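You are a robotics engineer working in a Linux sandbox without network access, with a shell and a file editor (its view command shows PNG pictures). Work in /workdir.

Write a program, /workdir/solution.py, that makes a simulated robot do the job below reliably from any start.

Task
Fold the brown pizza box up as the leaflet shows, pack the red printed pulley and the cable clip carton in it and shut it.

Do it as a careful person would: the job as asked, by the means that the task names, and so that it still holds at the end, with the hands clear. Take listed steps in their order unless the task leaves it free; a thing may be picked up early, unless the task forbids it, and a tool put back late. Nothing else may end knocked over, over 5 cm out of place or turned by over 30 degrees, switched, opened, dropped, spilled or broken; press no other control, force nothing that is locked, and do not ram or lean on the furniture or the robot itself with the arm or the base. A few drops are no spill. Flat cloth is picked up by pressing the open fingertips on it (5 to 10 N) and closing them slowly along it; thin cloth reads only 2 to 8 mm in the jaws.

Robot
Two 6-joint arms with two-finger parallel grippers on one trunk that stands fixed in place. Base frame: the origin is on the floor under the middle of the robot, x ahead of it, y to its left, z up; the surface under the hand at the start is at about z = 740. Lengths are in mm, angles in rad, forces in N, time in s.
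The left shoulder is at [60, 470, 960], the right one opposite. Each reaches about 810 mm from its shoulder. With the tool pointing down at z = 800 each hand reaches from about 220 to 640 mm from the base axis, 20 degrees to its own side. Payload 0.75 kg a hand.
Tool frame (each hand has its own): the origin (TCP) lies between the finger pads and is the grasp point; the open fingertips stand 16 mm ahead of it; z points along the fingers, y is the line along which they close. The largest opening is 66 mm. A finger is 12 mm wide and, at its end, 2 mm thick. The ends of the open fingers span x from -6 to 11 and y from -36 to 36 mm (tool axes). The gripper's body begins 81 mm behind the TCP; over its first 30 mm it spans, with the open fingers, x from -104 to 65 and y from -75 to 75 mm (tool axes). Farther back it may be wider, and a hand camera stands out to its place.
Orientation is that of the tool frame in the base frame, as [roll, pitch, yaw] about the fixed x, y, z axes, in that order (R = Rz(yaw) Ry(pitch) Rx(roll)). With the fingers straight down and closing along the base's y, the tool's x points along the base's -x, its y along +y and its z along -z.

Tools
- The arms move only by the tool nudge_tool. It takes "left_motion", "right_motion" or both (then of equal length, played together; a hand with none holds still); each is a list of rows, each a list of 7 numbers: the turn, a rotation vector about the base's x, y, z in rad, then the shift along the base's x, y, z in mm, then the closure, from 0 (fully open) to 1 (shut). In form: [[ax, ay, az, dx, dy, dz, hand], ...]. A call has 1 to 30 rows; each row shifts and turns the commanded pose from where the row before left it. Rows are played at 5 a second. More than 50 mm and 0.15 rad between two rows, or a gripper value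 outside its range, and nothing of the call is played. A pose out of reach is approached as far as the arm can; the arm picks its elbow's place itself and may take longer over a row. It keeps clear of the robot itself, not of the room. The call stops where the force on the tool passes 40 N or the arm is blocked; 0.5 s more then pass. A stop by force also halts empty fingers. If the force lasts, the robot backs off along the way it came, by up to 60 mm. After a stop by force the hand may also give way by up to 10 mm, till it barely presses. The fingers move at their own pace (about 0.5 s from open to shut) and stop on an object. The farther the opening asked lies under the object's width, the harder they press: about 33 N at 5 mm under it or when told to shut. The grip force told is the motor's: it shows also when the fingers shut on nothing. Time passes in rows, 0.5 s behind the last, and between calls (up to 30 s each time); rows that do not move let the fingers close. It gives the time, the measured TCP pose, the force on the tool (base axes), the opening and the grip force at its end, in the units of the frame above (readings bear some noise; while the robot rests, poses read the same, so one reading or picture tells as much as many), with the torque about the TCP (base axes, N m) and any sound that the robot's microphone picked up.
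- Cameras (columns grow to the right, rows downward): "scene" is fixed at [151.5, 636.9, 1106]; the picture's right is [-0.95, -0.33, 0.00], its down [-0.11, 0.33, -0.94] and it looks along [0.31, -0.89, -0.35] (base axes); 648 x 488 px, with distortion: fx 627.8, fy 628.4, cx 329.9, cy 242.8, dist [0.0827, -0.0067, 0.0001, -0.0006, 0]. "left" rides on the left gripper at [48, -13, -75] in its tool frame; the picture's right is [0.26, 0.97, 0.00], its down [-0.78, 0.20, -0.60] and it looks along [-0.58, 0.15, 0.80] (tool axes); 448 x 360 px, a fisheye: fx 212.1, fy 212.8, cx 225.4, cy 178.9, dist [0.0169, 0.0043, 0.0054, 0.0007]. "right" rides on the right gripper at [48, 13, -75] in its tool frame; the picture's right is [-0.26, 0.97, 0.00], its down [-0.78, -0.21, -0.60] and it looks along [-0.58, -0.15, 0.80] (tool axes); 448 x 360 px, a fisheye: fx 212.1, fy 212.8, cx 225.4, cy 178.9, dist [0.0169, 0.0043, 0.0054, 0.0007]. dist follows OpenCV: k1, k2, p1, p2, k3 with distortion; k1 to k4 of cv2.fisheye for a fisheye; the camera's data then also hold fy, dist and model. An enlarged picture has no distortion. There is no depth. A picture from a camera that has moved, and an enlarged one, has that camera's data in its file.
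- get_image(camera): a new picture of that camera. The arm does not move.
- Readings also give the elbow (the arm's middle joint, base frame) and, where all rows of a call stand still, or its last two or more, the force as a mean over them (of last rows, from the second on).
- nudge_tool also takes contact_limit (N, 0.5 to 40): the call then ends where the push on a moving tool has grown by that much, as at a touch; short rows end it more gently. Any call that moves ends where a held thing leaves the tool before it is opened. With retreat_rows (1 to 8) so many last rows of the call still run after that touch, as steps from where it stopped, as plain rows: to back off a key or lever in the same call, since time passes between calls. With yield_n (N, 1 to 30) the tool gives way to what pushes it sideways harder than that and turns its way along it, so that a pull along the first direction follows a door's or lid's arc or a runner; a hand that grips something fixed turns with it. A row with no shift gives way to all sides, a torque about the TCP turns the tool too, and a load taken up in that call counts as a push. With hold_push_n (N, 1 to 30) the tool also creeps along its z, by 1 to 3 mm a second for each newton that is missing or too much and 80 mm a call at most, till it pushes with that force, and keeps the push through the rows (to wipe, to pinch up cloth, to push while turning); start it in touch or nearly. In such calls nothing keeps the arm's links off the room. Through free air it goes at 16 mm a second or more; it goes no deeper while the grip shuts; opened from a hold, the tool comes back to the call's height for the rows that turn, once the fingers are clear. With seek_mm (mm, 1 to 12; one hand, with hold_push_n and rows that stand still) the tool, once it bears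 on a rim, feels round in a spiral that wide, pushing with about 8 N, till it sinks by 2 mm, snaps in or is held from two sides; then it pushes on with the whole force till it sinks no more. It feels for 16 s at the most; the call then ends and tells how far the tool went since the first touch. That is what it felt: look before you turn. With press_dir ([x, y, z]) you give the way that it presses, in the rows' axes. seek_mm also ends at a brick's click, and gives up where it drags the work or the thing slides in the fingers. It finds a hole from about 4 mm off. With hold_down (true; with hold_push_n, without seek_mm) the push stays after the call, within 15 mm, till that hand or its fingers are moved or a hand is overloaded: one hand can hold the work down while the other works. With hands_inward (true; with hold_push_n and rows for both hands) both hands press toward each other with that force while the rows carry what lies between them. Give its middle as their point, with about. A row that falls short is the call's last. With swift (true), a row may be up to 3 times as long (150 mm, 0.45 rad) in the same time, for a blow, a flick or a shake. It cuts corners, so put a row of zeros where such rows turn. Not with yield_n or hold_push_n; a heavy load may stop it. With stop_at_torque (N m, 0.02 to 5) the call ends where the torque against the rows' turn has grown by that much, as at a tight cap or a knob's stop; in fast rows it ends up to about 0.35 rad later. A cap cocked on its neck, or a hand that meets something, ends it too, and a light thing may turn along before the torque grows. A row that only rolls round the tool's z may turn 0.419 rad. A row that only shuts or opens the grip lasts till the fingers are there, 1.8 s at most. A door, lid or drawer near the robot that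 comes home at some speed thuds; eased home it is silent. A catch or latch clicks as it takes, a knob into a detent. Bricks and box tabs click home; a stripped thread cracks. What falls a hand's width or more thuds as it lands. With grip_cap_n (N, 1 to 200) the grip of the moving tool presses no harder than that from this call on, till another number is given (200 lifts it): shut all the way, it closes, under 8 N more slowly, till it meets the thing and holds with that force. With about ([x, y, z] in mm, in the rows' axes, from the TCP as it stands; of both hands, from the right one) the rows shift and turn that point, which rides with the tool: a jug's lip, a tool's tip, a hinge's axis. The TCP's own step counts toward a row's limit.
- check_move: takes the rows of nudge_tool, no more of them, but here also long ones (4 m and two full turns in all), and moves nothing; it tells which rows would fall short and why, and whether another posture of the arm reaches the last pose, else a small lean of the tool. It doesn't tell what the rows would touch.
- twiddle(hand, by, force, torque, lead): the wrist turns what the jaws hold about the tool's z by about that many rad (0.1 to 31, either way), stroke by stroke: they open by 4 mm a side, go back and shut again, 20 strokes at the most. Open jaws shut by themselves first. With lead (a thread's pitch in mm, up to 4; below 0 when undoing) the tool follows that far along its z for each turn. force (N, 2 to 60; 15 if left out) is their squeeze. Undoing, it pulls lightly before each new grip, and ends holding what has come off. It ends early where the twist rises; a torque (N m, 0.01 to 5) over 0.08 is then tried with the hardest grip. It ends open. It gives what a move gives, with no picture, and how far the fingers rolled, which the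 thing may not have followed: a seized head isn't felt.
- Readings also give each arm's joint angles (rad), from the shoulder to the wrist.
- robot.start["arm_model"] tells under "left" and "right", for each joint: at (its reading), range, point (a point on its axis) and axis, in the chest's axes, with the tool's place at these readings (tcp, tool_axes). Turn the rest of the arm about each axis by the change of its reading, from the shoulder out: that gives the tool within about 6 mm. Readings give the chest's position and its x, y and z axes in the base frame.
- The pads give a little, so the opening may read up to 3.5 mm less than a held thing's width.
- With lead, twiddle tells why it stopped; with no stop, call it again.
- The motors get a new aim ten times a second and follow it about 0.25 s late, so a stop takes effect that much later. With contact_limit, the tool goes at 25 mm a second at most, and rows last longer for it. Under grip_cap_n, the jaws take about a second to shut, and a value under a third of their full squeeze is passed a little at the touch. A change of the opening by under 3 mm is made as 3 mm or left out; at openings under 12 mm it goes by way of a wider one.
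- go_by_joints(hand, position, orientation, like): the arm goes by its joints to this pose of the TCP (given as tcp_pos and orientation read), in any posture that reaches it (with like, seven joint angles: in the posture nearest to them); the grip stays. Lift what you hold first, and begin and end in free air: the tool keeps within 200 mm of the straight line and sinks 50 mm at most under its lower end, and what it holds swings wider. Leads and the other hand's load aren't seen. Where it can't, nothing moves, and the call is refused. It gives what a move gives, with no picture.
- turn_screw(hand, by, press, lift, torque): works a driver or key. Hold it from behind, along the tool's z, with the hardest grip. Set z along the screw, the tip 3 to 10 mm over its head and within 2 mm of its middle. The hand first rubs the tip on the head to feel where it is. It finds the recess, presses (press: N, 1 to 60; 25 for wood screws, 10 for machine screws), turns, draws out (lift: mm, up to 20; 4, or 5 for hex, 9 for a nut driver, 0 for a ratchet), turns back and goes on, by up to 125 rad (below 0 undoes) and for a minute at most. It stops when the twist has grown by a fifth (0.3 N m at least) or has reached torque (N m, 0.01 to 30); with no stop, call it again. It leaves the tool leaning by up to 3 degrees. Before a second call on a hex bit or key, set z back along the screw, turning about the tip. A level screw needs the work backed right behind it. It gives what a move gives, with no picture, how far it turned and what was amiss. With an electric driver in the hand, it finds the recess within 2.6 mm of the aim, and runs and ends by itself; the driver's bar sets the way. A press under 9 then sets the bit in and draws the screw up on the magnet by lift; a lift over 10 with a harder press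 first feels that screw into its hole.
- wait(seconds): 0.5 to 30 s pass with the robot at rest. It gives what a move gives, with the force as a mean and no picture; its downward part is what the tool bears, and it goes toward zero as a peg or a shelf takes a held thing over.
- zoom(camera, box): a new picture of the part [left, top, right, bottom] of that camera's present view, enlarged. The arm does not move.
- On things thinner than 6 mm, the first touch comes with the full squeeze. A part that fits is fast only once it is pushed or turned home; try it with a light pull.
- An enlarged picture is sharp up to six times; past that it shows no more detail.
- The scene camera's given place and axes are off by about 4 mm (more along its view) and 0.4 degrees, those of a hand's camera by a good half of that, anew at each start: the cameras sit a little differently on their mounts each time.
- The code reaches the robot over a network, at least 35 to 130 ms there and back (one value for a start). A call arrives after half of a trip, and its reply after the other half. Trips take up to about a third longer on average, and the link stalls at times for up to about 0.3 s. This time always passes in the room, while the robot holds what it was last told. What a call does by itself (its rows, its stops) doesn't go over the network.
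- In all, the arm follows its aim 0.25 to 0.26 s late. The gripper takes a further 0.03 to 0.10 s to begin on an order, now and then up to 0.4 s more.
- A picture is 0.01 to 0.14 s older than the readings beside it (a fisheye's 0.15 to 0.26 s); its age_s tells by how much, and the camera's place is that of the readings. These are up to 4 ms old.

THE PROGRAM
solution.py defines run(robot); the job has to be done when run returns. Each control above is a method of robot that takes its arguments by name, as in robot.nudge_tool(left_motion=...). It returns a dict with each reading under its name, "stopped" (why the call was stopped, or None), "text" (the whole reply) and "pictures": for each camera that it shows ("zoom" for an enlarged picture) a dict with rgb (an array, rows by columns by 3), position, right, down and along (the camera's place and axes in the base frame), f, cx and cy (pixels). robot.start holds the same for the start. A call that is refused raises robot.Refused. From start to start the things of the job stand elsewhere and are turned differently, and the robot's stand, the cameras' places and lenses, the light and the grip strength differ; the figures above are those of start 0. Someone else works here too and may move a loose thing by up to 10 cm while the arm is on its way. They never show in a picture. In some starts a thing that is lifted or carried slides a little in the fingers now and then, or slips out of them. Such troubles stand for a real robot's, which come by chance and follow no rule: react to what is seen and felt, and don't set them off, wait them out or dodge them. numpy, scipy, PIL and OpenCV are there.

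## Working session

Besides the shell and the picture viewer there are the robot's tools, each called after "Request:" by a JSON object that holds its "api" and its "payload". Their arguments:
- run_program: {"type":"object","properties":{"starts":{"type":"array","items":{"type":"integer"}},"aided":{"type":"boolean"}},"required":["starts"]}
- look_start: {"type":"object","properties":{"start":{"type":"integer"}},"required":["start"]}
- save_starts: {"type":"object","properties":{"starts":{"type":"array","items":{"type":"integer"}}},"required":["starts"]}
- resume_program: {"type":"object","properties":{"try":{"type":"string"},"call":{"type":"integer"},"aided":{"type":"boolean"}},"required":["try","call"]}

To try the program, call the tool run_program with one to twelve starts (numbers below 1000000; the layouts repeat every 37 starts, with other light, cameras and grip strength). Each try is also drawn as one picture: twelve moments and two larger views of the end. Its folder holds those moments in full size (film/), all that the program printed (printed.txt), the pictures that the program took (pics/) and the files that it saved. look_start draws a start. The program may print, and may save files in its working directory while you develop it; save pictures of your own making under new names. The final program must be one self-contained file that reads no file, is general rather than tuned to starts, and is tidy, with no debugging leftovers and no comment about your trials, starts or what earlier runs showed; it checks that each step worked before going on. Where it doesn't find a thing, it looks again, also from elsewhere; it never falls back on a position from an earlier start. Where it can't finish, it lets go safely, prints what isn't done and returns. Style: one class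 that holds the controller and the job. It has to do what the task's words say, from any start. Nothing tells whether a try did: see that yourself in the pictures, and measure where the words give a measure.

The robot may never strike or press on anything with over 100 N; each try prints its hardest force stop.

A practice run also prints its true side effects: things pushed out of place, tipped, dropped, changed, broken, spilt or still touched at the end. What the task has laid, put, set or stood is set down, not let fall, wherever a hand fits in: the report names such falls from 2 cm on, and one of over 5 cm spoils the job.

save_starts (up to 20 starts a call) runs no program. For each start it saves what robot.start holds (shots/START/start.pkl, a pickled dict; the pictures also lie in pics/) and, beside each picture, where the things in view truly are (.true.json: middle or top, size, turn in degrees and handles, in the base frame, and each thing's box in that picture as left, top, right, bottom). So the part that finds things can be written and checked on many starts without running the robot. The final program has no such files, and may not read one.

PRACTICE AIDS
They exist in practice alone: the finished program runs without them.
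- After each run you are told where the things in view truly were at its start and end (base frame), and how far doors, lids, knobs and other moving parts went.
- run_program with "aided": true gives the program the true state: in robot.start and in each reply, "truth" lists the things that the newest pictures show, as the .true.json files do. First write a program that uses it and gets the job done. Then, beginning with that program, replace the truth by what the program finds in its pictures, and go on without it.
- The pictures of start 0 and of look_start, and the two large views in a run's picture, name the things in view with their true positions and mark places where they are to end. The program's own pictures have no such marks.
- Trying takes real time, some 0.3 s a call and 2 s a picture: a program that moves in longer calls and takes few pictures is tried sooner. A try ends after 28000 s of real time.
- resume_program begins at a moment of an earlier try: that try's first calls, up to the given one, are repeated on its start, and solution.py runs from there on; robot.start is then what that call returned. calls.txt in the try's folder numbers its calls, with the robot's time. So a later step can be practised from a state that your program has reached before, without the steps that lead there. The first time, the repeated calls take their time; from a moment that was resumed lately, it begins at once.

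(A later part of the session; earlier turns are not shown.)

View /workdir/runs/082_start83/film.png

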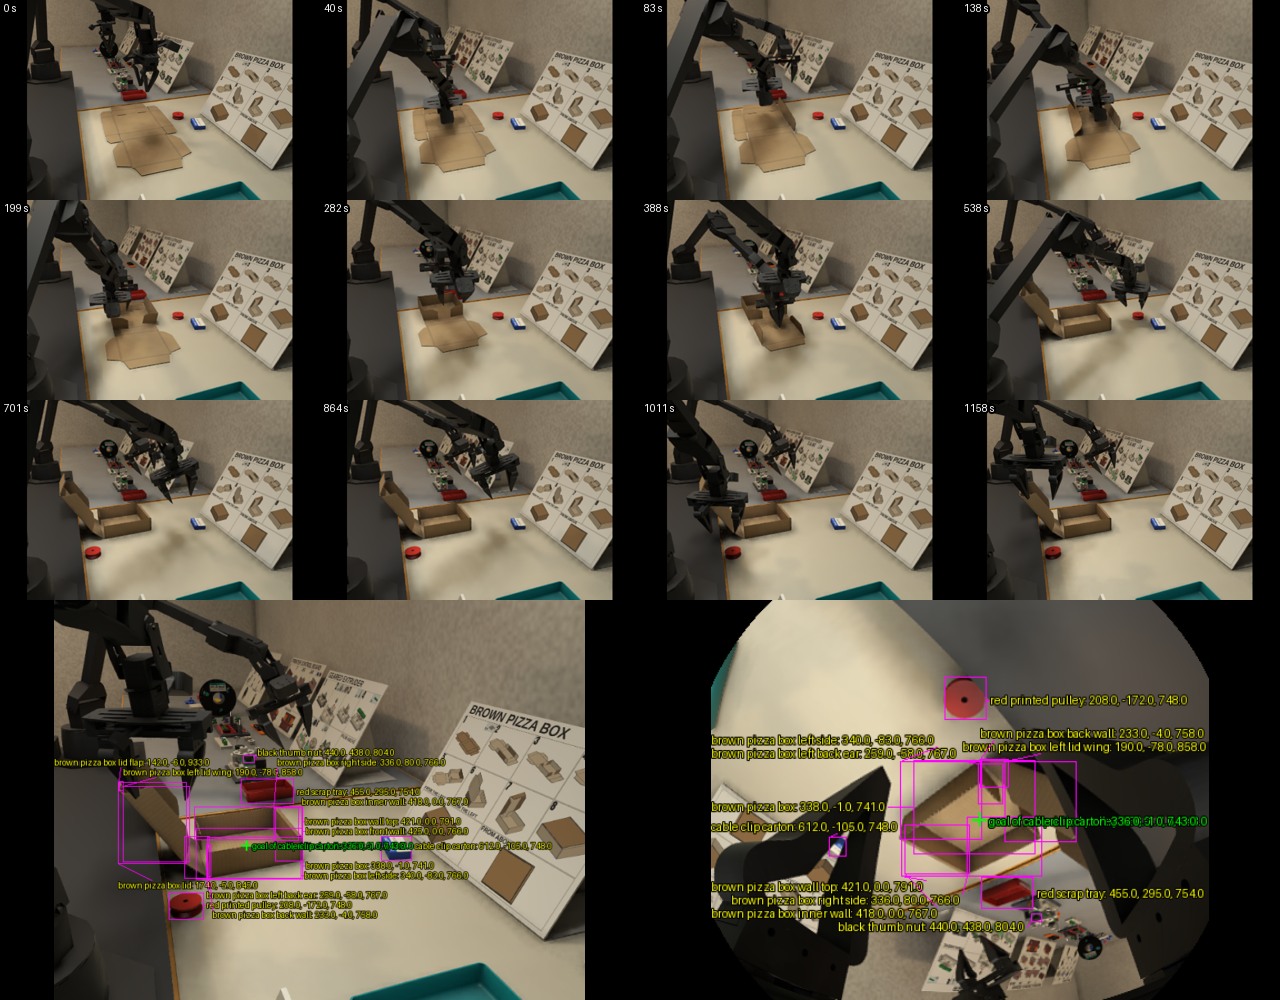

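```bash
cd /workdir; cmp solution.py final_082.py && echo same; ls; ls -d */ | tail -20; wc -l solution.py
```

```text
same
cl
dev
dev_062
dev_063
dev_075
dev_076
dev_final1
dev_final2
dev_pre_tidy
final_077.py
final_081.py
final_082.py
lg
lgs
lj
lk
lp
ls_
m1.png
m2.png
m3.png
pics
runs
shots
solution.py
start0
dev/
dev_062/
dev_063/
dev_075/
dev_076/
dev_final1/
dev_final2/
dev_pre_tidy/
pics/
runs/
shots/
start0/
1542 solution.py
```

```bash
cd /workdir; cat dev/p5_pack.py; cat dev/p6_run.py
```

```text
    # ------------------------------------------------------------------ packing

    def park(self, hand, x=510, y=190, z=160, lean=20):
        """Hold a hand over its own side of the table, with its camera toward the middle."""
        side = OUTWARD[hand]
        rotation = attitude(-90 * side, -lean, 0.5 * side * lean)
        self.move({hand: [self.aim((x, side * y, z), rotation, SPAN, base=GROUND)]}, free=True)

    def search(self, *names):
        """Look from one place after another, also in the box, till these things are found; the places of all seen."""
        places = {}
        for viewpoint in ((), (self.state[0], -30, 120, 8), (570, 220, 170, 25), (440, 140, 190, 6),
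                          (360, 200, 190, 6), (540, 310, 190, 10)):
            views = []
            for hand in HANDS:
                self.park(hand, *viewpoint)
                views.append(self.picture(hand))
                if viewpoint:
                    self.park(hand)
            for name in ITEMS:
                quality, place = max((self.find_item(view, name) for view in views), key=lambda match: match[0])
                if quality > 0.5:
                    places.setdefault(name, place)
            if places.keys() >= set(names):
                return places
        raise Trouble(f"the {' or the '.join(names)} is nowhere to be seen")

    def footprint(self, place):
        """Points of the outlines of the box's panels as seen from above, with the box at x, y and yaw."""
        return laid(self.rings(heights=(0,)).reshape(-1, 3)[:, :2], place)

    def obstacles(self, name, places):
        """Points of the outlines of the box and of the things other than the named one."""
        others = [laid(ring(ITEMS[other].outline), place) for other, place in places.items() if other != name]
        return np.concatenate([self.footprint(self.state), *others])

    def free_way(self, name, places, reach, shunned=()):
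        """A short, clear way for a thing to a spot within this reach that has room and is far from shunned points."""
        spots = np.array(list(product(range(450, 601, 10), np.arange(-330, self.room.left - 50, 10))))
        spots = spots[np.linalg.norm(self.to_shoulder(nearer_hand(places[name]), spots), axis=1) < reach]
        ways, obstacles = np.linspace(places[name][:2], spots, 24), self.obstacles(name, places)
        scraping = np.clip(ITEMS[name].radius + 8 - gaps(ways, obstacles), 0, None).mean(0)
        crowding = np.clip(90 - gaps(spots, np.concatenate([obstacles, *shunned])), 0, None)
        return ways[:, np.argmin(np.linalg.norm(spots - ways[0], axis=1) + 30 * scraping + crowding ** 2 / 5)]

    def move_aside(self, name, places, shunned):
        """Slide a thing away from the shunned points, or lift it away if something lies across its way."""
        place, way = places[name], self.free_way(name, places, 690, shunned)
        if self.too_far(place) or gaps(way, self.obstacles(name, places)).min() > 12:
            self.draw(name, nearer_hand(place), place, way[-1])
        else:
            spot = self.free_way(name, places, UPRIGHT_REACH - 13, shunned)[-1]
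            self.lift_to(name, nearer_hand(place), place, (*spot, place[2]))

    def close_look(self, name, hand, place, rotation):
        """Hover near a thing and find it anew; None if it is not there."""
        hover = self.aim(rotation @ (22, 0, -60) + (*place[:2], ITEM_HEIGHT), rotation, SPAN, base=GROUND)
        self.move({hand: [raised(hover, 45), hover]}, free=True)
        quality, seen = self.find_item(self.picture(hand), name)
        least = 0.3 if self.in_box(place) else 0.55
        return seen if quality > least and np.linalg.norm(seen[:2] - place[:2]) < 40 else None

    def in_box(self, place):
        return np.abs(carry(np.linalg.inv(self.box_frame()), (*place[:2], 0))[:2]).max() < 75

    def too_far(self, place):
        """Whether neither hand can take a thing at this place from straight above."""
        return np.linalg.norm(self.to_shoulder(nearer_hand(place), place)) > UPRIGHT_REACH

    def reaching(self, hand, place):
        """An attitude in the base frame in which the fingers point away from the shoulder, toward a place."""
        way = -self.to_shoulder(hand, place)
        lean = np.interp(np.linalg.norm(way), [580, 722], [6, 42.5])
        return turn(EZ, np.degrees(np.arctan2(way[1], way[0]))) @ attitude(0, -lean)

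    def draw(self, name, hand, place, target):
        """Press on a thing and slide it to x and y; its new place, or None if it was not there."""
        way = self.to_shoulder(hand, place)
        place = self.close_look(name, hand, place, self.reaching(hand, place[:2] + 45 * unit(way)))
        if place is None:
            return None
        off_middle = unit(way) * np.clip(np.linalg.norm(way) - 720, 0, 17)
        path = np.linspace(place[:2], target, int(np.linalg.norm(target - place[:2]) / 10) + 2) + off_middle
        first, pull = self.reaching(hand, path[0]), np.r_[2 * unit(target - place[:2]), -6]
        top = ITEM_HEIGHT + CARD * self.in_box(place)
        self.move({hand: [self.aim((*path[0], top + z), first, base=GROUND) for z in (28, 10)]}, free=True)
        height, track = self.touch_down(hand, top, 6), []
        if height < top - 5:
            self.let_go(hand)
            return None
        for point in path[1:]:
            rotation = self.reaching(hand, point)
            z = height + 5 * (abs(rotation[2, 0]) - abs(first[2, 0]))
            track.append(self.aim((*point, z), rotation, push=pull, base=GROUND))
        self.move({hand: track + [self.aim((*path[-1], z + up), rotation, push=-down * EZ, base=GROUND)
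                                  for up, down in ((0, 4), (6, 0), (60, 0))]})
        return np.r_[target, place[2]]

    def lift_to(self, name, hand, place, target):
        """Take a thing from straight above and set it down at x, y and yaw; where it is then seen, or None."""
        def grip():
            return attitude(place[2] % 180 - 90 if item.label else 0)

        def at(z, width, stride=45.0):
            return self.aim((*place[:2], z + CARD * self.in_box(place)), grip(), width, stride=stride, base=GROUND)

        def over(z, width=0.0, **options):
            swing = (target[2] - place[2] + 90) % 180 - 90 if item.label else 0
            return self.aim((*target[:2], z), turn(EZ, swing) @ grip(), width, base=GROUND, **options)

        item, floor = ITEMS[name], CARD * self.in_box(target)
        for _ in range(2):
            place = self.close_look(name, hand, place, grip())
            if place is None:
                return None
        self.move({hand: [at(45, SPAN), at(28, SPAN)]}, free=True)
        self.move({hand: [at(5, SPAN, 8)] * 3}, free=True)
        self.move({hand: [at(5, 0)] * 6}, grip_cap_n=20)
        self.check_grip(hand, item.width, "the " + name)
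        width = self.opening(hand)
        self.move({hand: [at(20, 0, 8), at(75, 0, 20), over(75, stride=25)]}, free=True)
        self.move({hand: [over(18, stride=15)]}, free=True)
        self.move({hand: [over(3 + floor, stride=4, push=-2 * EZ)] * 2})
        relief = max(self.lag(hand)[2], 0) * EZ
        release = [self.shifted(hand, relief, gap) for gap in (0, 0, width + 14, width + 14, width + 14)]
        away = [self.shifted(hand, 100 * EZ, width + 14, 20), over(110, SPAN, stride=15)]
        self.move({hand: release + away}, free=True, grip_cap_n=200)
        quality, seen = self.find_item(self.picture(hand), name, floor)
        self.park(hand)
        return seen if quality > 0.4 else None

    # ------------------------------------------------------------------ the steps

    def survey(self, yaws):
        """Look the table over from high up with both hands, from one place after another, and find the box."""
        for aside in (0, 80, -80):
            with suppress(Trouble):
                if self.angle("back") > 20:
                    for hand in HANDS:
                        self.park(hand, 450 + aside / 2, 230, 260, 0)
                else:
                    y = aside + (np.clip(self.state[1], -40, 150) if self.room else 20)
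                    self.move({"left": [self.aim((380, y + 150, 230), attitude(-90, 0, 5), SPAN, base=GROUND)],
                               "right": [self.aim((380, y - 170, 230), attitude(0, 0, -15), SPAN, base=GROUND)]},
                              free=True)
                views = [self.picture(hand) for hand in HANDS]
                self.judge(views, [{}, *self.doubts], yaws)
                return views
        raise Trouble("the box is nowhere to be seen")

    def find_blank(self):
        self.room = self.measure_room(self.survey(range(-180, 180, 20)))

    def find_again(self):
        self.survey(self.state[2] + np.arange(-40, 41, 20))

    def make_room(self):
        """Move the things to pack off the stretch of table that the blank is going to sweep, the farthest first."""
        stops = np.array([self.state[:3], self.wall_place("far"), self.lid_place("far")])
        swept = np.concatenate([self.footprint(place) for place in np.linspace(stops[:-1], stops[1:]).reshape(-1, 3)])
        for scale in (1, 1, 0.9, 0.8, 0.6, 0.4):
            places = self.search(*ITEMS)
            in_the_way = [name for name, item in ITEMS.items() if places[name][0] < 580
                          and gaps(laid(scale * ring(item.outline), places[name]), swept).min() < 5]
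            if not in_the_way:
                return self.find_again()
            *later, first = sorted(in_the_way, key=lambda name: places[name][0])
            later_ways = [self.free_way(name, {name: places[name]}, 690, [swept]) for name in later]
            self.move_aside(first, places, [swept, *later_ways])
        raise Trouble("the things to pack stay in the blank's way")

    def inspect(self):
        """Measure the box's place from close by."""
        if self.locked:
            self.move({"left": [self.aim((-45, 75, 140), attitude(0, -5, 0), SPAN)],
                       "right": [self.aim((440, -300, 200), attitude(0, 0, -30), SPAN, base=GROUND)]}, free=True)
        else:
            self.move({"left": [self.aim((0, 90, 140), attitude(-90, 0, 10), SPAN)],
                       "right": [self.aim((0, -130, 140), attitude(-90, 0, -20), SPAN)]}, free=True)
        self.loosen(slice(0, 3), [8, 8, 3])
        self.look("left", 28)
        if not self.locked:
            self.look("right")

    def bring(self, place):
        """Move the box to about this x, y and yaw, unless it stands there."""
        for slack in (1, 1, 1, 1.3, 1.6, 2):
            if np.abs((self.state[:3] - place) / (8, 12, 5)).max() < slack:
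                return
            if self.locked:
                if slack == 1:
                    self.inspect()
                self.slide_box(np.array(place, float))
            else:
                self.drag_toward(place)
            self.inspect()
        raise Trouble("the box can't be brought into place")

    def wall_place(self, side="near"):
        """Where the walls are folded: the far one close to the robot, clear of the things beyond it."""
        return 356 if side == "far" else max(388, self.room.near + 156), max(55, self.room.right + 365), -5

    def lid_place(self, side="near"):
        """Where the wings, the flap and the back wall are folded, so that both hands reach the lid."""
        return 360 if side == "far" else max(380, self.room.near + 148), max(150, self.room.right + 400), 0

    def fold_up(self, panel, hand, level, rotation, peak, dwell, holder, view_from):
        """Fold a flat panel up while the other hand holds the card down, and see that it stands."""
        if self.angle(panel) > 0.42 * peak:
            return
        self.doubts = [{panel: angle} for angle in (0.6 * peak if dwell else 0.47 * peak, 0.25 * peak, 4)]
        self.hold(OTHER[hand], *holder)
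        if self.angle(panel) < 15:
            self.crack(panel, hand, level, rotation)
        self.bend(panel, hand, level, rotation, peak, dwell)
        self.move({hand: [view_from]}, free=True)
        self.judge([self.picture(hand)], self.doubts)
        if self.angle(panel) < 0.38 * peak:
            raise Trouble(f"the {panel} does not stand")
        self.let_go(OTHER[hand])

    def fold_wall(self, side):
        self.bring(self.wall_place(side))
        rotation, peak = (attitude(-85, 5, 30), 140) if side == "far" else (attitude(-95, -5, 15), 135)
        level, sign = np.clip(107 - self.state[1], 0, 52), SIDES[side]
        holder = (-15 * sign, level - 6), attitude(-90, 0, -37)
        view_from = self.aim((95 * sign, level + 25, 130), attitude(-90, 0, 15), SPAN)
        self.fold_up(side + " wall", "left", level, rotation, peak, 12, holder, view_from)

    def fold_ears(self, end, hand, rotation, peak, dwell, least, view_from):
        """Sweep both ears of one end inward till they stay past the least angle."""
        ears = [f"{side} {end} ear" for side in SIDES]
        for _ in range(3):
            self.move({hand: [view_from]}, free=True)
            view = self.look(hand)
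            short = [ear for ear in ears if self.read_crease(view, ear, -16, 120) < least]
            if not short:
                return
            for ear in short:
                self.sweep_ear(ear, hand, rotation, peak, dwell)
        raise Trouble(f"the {end} ears don't stay in")

    def fold_back_ears(self):
        self.bring(self.wall_place())
        view_from = self.aim((0, -135, 110), attitude(-90, 0, -25), SPAN)
        self.move({"right": [view_from]}, free=True)
        self.hold("left", (0, 10), attitude(-90, 0, 30))
        self.fold_ears("back", "right", attitude(-90, 0, -25), 135, 4, 60, view_from)
        self.let_go("left")

    def fold_front_ears(self):
        self.bring(self.wall_place())
        self.hold_near_wall()
        view_from = self.aim((0, 120, 125), attitude(-90, 0, 20), SPAN)
        self.fold_ears("front", "left", attitude(-90, 0, 27), 135, 4, 65, view_from)

    def fold_front(self):
        """Raise the front wall and bend its top over; both spring half way back."""
        def at(angles, force=0.0, stride=45.0):
            return self.on_inner((-44, 178), angles, lean, 24, 1, force, stride)

        self.hold_near_wall()
        self.doubts = [{"front": front, "rim": rim, "inner": 2} for front, rim in ((50, 48), (48, 5), (10, 5))]
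        lean, (x, y, yaw) = attitude(0, 0, 33), self.state[:3]
        self.move({"left": [self.aim((0, 150, 130), attitude(0, 0, 25), SPAN)]}, free=True)
        self.raise_front((x, min(y, self.room.left - 218), yaw))
        self.move({"left": [at((90, rim, inner), force, 4) for rim, inner, force
                            in ((25, 10, 7), (40, 10, 6), (55, 8, 5), (70, 8, 4), (85, 8, 3))]})
        self.dwell(3)
        easing = [at((front, rim, 0)) for front, rim in ((90, 70), (80, 50), (60, 40), (45, 35))]
        away = [self.aim((-44, 150, 110), lean, 24, 1), self.aim((0, 150, 115), attitude(0, 0, 20), 60, -1)]
        self.move({"left": easing + away}, free=True)
        self.loosen(slice(0, 3), [4, 4, 2])
        self.judge([self.picture("left")], self.doubts)
        if min(self.angle("front"), self.angle("rim")) < 28:
            raise Trouble("the front wall does not stand")

    def roll_inner_wall(self):
        """Bring the front wall upright again and roll the inner wall down into the box with one finger."""
        def at(angles, lean, width=60, force=0.0, stride=45.0):
            return self.on_inner((0, 176), angles, attitude(0, 0, lean), width, -1, force, stride)

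        front, rim, inner = (self.angle(panel) for panel in ("front", "rim", "inner"))
        self.move({"left": [raised(at((front - 8, rim - 5, inner), 20), z) for z in (30, 0)]}, free=True)
        track = [at((front + (90 - front) * share, rim + (88 - rim) * share, inner + 5 * share), 20 - 17 * share,
                    force=4 * share, stride=6) for share in (0.3, 0.6, 0.8, 1)]
        for angle, force in ((15, 7), (25, 8), (40, 6), (55, 5), (66, 4)):
            y = carry(self.folded(front=90, rim=92, inner=angle)["inner"], (0, 176, 0))[1]
            if angle > inner:
                track += [at((90, 92, angle), 0, min(60, 91 - y), force, 4)] * 2
        self.move({"left": track})

    def pinch_inner_wall(self):
        """Pinch the double wall, rocking the hand to ease the tabs over the floor, and push them into their slots."""
        def at(z, width=0.0, lean=0.0, **options):
            return self.aim((0, 83.2, z), attitude(0, 0, lean), width, **options)

        for width in (50, 26, 26):
            self.move({"left": [at(12, width, -3)] * 3 + [at(12, 0, lean) for lean in (1, 5, 5, -3, 5, -3, 5, 0)]})
            if self.opening("left") < 13:
                break
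        if self.opening("left") < 13 and not self.clicks:
            self.move({"left": [at(12)] * 3}, grip_cap_n=8)
            self.move({"left": [at(z, stride=2, push=-push * EZ) for z, push in ((8, 6), (6, 10), (6, 10))]})
        self.move({"left": [at(12, width) for width in (14, 14, 30, 30)] + [at(75, 30)]}, grip_cap_n=200)

    def press_rim(self):
        """Bear on top of the double wall, harder and harder, till its tabs click."""
        self.move({"left": [self.aim((0, 80, z), attitude(-90, 0, 8)) for z in (80, 62)]}, free=True)
        self.touch_down("left", 53, 10)
        for force in (15, 20, 25, 30):
            if not self.clicks and self.force("left")[2] < 27:
                self.move({"left": [self.shifted("left", push=-force * EZ)] * 3})
        self.let_go("left")

    def lock_front(self):
        """Roll the inner wall down into the box and press its tabs into their slots."""
        locked = {"front": 89.5, "rim": 83, "inner": 96.5}
        self.hold_near_wall()
        if self.angle("front") < 78:
            self.clicks, self.doubts = 0, [{"front": 51, "rim": 48, "inner": max(12, self.angle("inner"))}]
            self.roll_inner_wall()
        else:
            self.move({"left": [self.aim((0, 83.2, z), attitude(0), 50) for z in (100, 60)]}, free=True)
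        self.doubts = [locked, {"front": 51, "rim": 55, "inner": 45}]
        self.pinch_inner_wall()
        self.move({"left": [self.aim((0, 110, 130), attitude(0, 0, 15), SPAN)]}, free=True)
        if self.judge([self.picture("left")], self.doubts):
            raise Trouble("the double wall has sprung open")
        if not self.clicks:
            self.press_rim()
        if not self.clicks:
            raise Trouble("the tabs have not clicked")
        self.expect(locked | {f"{side} {part}": 89.5 for side in SIDES for part in ("wall", "front ear")}, 0.7)
        self.locked = True
        self.move({"right": [self.on_wall(z, width) for z, width in ((22, 0), (22, 30), (22, 30), (90, 30))]})

    def fold_wing(self, side):
        self.bring(self.lid_place(side))
        view_from = self.aim((0, -265, 130), attitude(-90, 0, -20), SPAN)
        self.move({"left": [self.aim((0, -120, 130), attitude(-90, 0, 25))], "right": [view_from]}, free=True)
        rotation = attitude(-95, 5, -28) if side == "far" else attitude(-85, -5, -22)
        holder = (-15 * SIDES[side], -203), attitude(-90, 0, 35)
        self.fold_up(side + " wing", "right", -248, rotation, 165, 8, holder, view_from)

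    def fold_flap(self):
        self.bring(self.lid_place())
        view_from = self.aim((-10, -335, 120), attitude(-60, -5, -25), SPAN)
        self.move({"right": [view_from]}, free=True)
        self.fold_up("flap", "right", -15, attitude(-5, -28, -5), 112, 0, ((20, -202), attitude(-65, 0, 32)), view_from)

    def fold_back(self):
        """Set the back ears square, so that they leave room for the back wall, and raise that wall."""
        self.bring(self.lid_place())
        view_from = self.aim((0, -190, 120), attitude(-90, 0, -35), SPAN)
        self.move({"left": [self.aim((0, -100, 130), attitude(-45, 0, 25)),
                            self.aim((0, 25, 110), attitude(0, 0, 27))]}, free=True)
        self.hold("left", (0, 25), attitude(0, 0, 27))
        self.fold_ears("back", "right", attitude(-90, 0, -35), 155, 8, 86, view_from)
        self.move({"right": [self.aim((0, -250, 130), attitude(-45, 0, -35), SPAN),
                             self.aim((0, -340, 100), attitude(0, 0, -33), 30)]}, free=True)
        self.read_crease(self.look("right"), "flap", 20, 90)
        self.doubts = [{"back": back, "lid": lid} for back, lid in ((44, 16), (20, 5), (10, 45))]
        self.raise_back()
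        self.let_go("left")
        self.judge([self.picture(hand) for hand in HANDS], self.doubts)
        if self.angle("back") < 28:
            raise Trouble("the back wall does not stand")

    def pack(self, name):
        """Fetch a thing with the nearer hand and set it down in the box, whose lid is turned toward the robot."""
        self.bring((max(340, self.room.near + 110), 0, -90))
        slot = np.r_[laid((0, ITEMS[name].slot), self.state), self.state[2] + 90]
        for _ in range(6):
            places = self.search(name)
            place, hand = places[name], nearer_hand(places[name])
            if self.in_box(place):
                place = self.draw(name, hand, place, laid((0, max(0, ITEMS[name].slot)), self.state))
            elif self.too_far(place) or place[0] < 440 or gaps(place[:2], self.obstacles(name, places)) < 50:
                place = self.draw(name, hand, place, self.free_way(name, places, UPRIGHT_REACH - 13)[-1])
            if place is not None:
                place = self.lift_to(name, hand, place, slot)
            if place is not None and self.in_box(place):
                return
        raise Trouble(f"the {name} can't be taken")

    def bring_lid_over(self):
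        """The right hand pushes the lid over while the left holds the box; then they change roles."""
        def on_lid(back, lid, reach=80, force=0.0, off=0.0):
            return self.on_lid(back, lid, reach, attitude(0, 0, -60), force=force, along=-force / 2, off=off)

        steep, (back, lid, flap) = attitude(0, 0, 50), (self.angle(panel) for panel in ("back", "lid", "flap"))
        self.move({"left": [self.aim((0, 80, z), steep) for z in (90, 62)]}, free=True)
        self.touch_down("left", 52, 12)
        for track in ([on_lid(back, lid, reach, off=off) for reach, off in ((190, 60), (110, 40), (80, 10))],
                      [on_lid(up, max(over, lid), force=2)
                       for up, over in ((55, 18), (65, 22), (75, 26), (85, 30), (90, 35))],
                      [on_lid(90, over, force=2) for over in (max(42, lid), max(50, lid), 56)]):
            self.move({"right": track}, free=True)
        self.move({"left": [self.shifted("left"), self.aim((0, 125, 70), steep),
                            self.aim((0, 125, 165), attitude(0, 0, 25), SPAN)]}, free=True)
        self.expect({"back": 90, "lid": 56}, 3)
        self.expect({"flap": flap}, 6)
        self.loosen(slice(0, 3), [2, 6, 1])
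        self.look("left")
        lid, flap = self.angle("back") + self.angle("lid") - 89, self.angle("flap")
        self.move({"left": [raised(self.astride(lid, flap, off=4), z) for z in (25, 8)]}, free=True)
        self.move({"left": [self.astride(over, flap, off=4) for over in np.linspace(lid, max(lid + 4, 64), 3)]},
                  free=True)
        self.move({"right": [on_lid(90, 56, off=15), self.aim((0, -100, 90), attitude(0, 0, -55)),
                             self.aim((0, -108, 46), attitude(0, 0, -45))]}, free=True)
        self.move({"right": [self.on_back(1, stride=6)]})

    def tuck_flap(self):
        """Bend the flap well in, then lower the lid till the flap's edge is behind the front wall."""
        def play(stages, spare):
            for lid, flap, reach, force in stages:
                force = np.clip(force - spare, 0, 5)
                self.press_on({"left": [self.astride(lid, flap, reach, force)], "right": [self.on_back(1 + force)]})
                if self.opening("left") > self.arms["left"].width + 7:
                    raise Trouble("a finger has slid off the flap")
                spare += self.lag("left") @ self.folded(back=89, lid=lid)["lid"][:3, 1] / 6
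            return spare

        spare = play([(64, 70, 27, 1), (64, 83, 27, 2), (64, 95, 27, 3), (64, 106, 27, 3.5)], 0)
        for more in (0, 6, 12):
            play([(65, 113 + more, 27, 3.5), (70.5, 113 + more, 27, 3.5), (75.5, 112 + more, 26, 3.5),
                  (79.5, 107 + more, 25, 3)], spare)
            if self.lag("left")[2] < 5:
                return
        raise Trouble("the flap does not go in")

    def shut_lid(self):
        """Bring the lid over with its wings and its flap inside, press it home and see that it stays."""
        behind = attitude(0, 0, -45)
        if self.angle("back") + self.angle("lid") < 150:
            self.bring((380, 60, 0))
            self.move({"left": [self.aim((0, 90, 130), attitude(0, 0, 25), SPAN)],
                       "right": [self.aim((-40, -290, 150), behind, SPAN)]}, free=True)
            self.loosen([CREASE["back"], CREASE["lid"]], [3, 3])
            self.look("left")
            self.doubts = [{"back": back, "lid": lid, "flap": flap}
                           for back, lid, flap in ((88, 92, 88), (88, 84, 85), (51, 35, 68), (51, 52, 55))]
            self.bring_lid_over()
            self.tuck_flap()
            for stage in ((80, 40, 35), (82, 20, 43), (84, 0, 40)):
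                self.press_on({"left": [self.on_top(*stage)], "right": [self.on_back(2)]})
        else:
            self.move({"left": [raised(self.on_top(84, 0, 30, 0), z) for z in (60, 0)]}, free=True)
        self.press_on({"left": [self.on_top(87, 0, 30, 2)]})
        self.move({"left": [self.on_top(90, 0, 30, 2.5)] * 3})
        height = self.tip("left", -1)[2]
        self.dwell(6)
        self.move({"left": [self.shifted("left", 8 * EZ, stride=4), self.shifted("left", 60 * EZ),
                            self.aim((0, 170, 200), attitude(0, 0, 25), SPAN)],
                   "right": [self.shifted("right", (0, -25, 5)), self.aim((0, -230, 120), behind, SPAN)]}, free=True)
        self.loosen(slice(0, 3), [4, 6, 2])
        if self.judge([self.picture(hand) for hand in HANDS], self.doubts) > 1 or height > 58:
            raise Trouble("the lid is not shut")

    # ------------------------------------------------------------------ the whole job

    def withdraw(self):
        """Stop pushing, let go, and draw each hand back along its own axis."""
        with suppress(Trouble):
            self.move({hand: [self.shifted(hand)] * 2 for hand in HANDS})
        for hand in reversed(HANDS):
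            with suppress(Trouble):
                self.move({hand: [self.shifted(hand, width=min(SPAN, self.opening(hand) + 14))] * 3}, grip_cap_n=200)
            for _ in range(5):
                if self.tip(hand)[2] < 160:
                    with suppress(Trouble):
                        backward = -self.box_frame()[:3, :3].T @ self.pose(hand)[:3, 2]
                        self.move({hand: [self.shifted(hand, 50 * backward, stride=17)]})

    def attempt(self, what, step, *arguments):
        """Do a step; after a trouble, clear the hands, find the box anew and try again. Tells whether it is done."""
        self.doubts = []
        for tries in range(TRIES):
            try:
                if tries and self.room:
                    self.find_again()
                step(*arguments)
                return True
            except Trouble as trouble:
                print(f"Trouble in trying to {what}: {trouble}")
                self.withdraw()
        return False

    def steps(self):
        return [("find the blank", self.find_blank),
                ("make room for the blank", self.make_room),
                *((f"fold the {side} wall up", self.fold_wall, side) for side in ("far", "near")),
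                ("fold the back ears in", self.fold_back_ears),
                ("fold the front ears in", self.fold_front_ears),
                ("fold the front wall up", self.fold_front),
                ("lock the inner wall's tabs", self.lock_front),
                *((f"fold the {side} wing in", self.fold_wing, side) for side in ("far", "near")),
                ("fold the flap in", self.fold_flap),
                ("fold the back wall up", self.fold_back),
                *((f"pack the {name}", self.pack, name) for name in ITEMS),
                ("shut the lid", self.shut_lid)]

    def work(self):
        for hand in HANDS:
            self.fit_fingers(self.prepared(hand, self.reading["pictures"][hand]))
        steps = self.steps()
        for index, step in enumerate(steps):
            if not self.attempt(*step):
                print("Not done:", ", ".join(what for what, *_ in steps[index:]))
                return
        print("The box is folded, packed and shut.")


def run(robot):
    Job(robot).work()
```

```bash
cd /workdir; d=$(ls -d runs/082_start83*); echo $d; ls $d | head; cat $d/printed.txt; sed -n 328,346p $d/calls.txt | cut -c1-400; ls $d/pics | awk -F_ '$1>=368 && $1<=396' | grep png; cat dev/pm.py
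```

```text
runs/082_start83
calls.txt
film
film.png
pics
printed.txt
solution.py
Trouble in trying to pack the pulley: the pulley is nowhere to be seen
Trouble in trying to pack the pulley: a hand fell short of its way
Trouble in trying to pack the pulley: a hand fell short of its way
Trouble in trying to pack the pulley: the pulley can't be taken
Trouble in trying to pack the pulley: the pulley can't be taken
Not done: pack the pulley, pack the carton, shut the lid
328 551.5 s nudge_tool
329 552.6 s wait
330 552.7 s get_image
331 554.2 s nudge_tool
332 555.3 s wait
333 555.4 s get_image
334 556.4 s nudge_tool
335 558.0 s nudge_tool
336 559.8 s nudge_tool
337 563.1 s nudge_tool
338 564.5 s nudge_tool
339 566.1 s nudge_tool
340 569.1 s nudge_tool
341 570.2 s wait
342 570.3 s get_image
343 573.6 s nudge_tool
344 574.4 s nudge_tool
345 575.5 s wait
346 575.6 s get_image
374_right.png
377_right.png
387_right.png
391_left.png
394_right.png
#!/usr/bin/env python3
# pm.py RUN_startN n n ... -> /tmp/m.png from the run's pics folder
import sys,glob,cv2,numpy as np
ims=[]
for spec in ' '.join(sys.argv[1:]).split(','):
    a=spec.split()
    for n in a[1:]:
        for f in sorted(glob.glob('/workdir/runs/%s/pics/%03d_*.png'%(a[0],int(n)))):
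            im=cv2.resize(cv2.imread(f),(448,360)); cv2.putText(im,a[0][-2:]+' '+f.split('/')[-1][:-4],(5,18),0,0.6,(0,255,255),2); ims.append(im)
while len(ims)%3: ims.append(ims[0]*0)
cv2.imwrite('/tmp/m.png',np.vstack([np.hstack(ims[i:i+3]) for i in range(0,len(ims),3)]))
```

```bash
cd /workdir; python3 dev/pm.py 082_start83 374 377 387 391; ls -la /tmp/m.png
```

```text
-rw-r--r-- 1 agent agent 873247 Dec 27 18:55 /tmp/m.png
```

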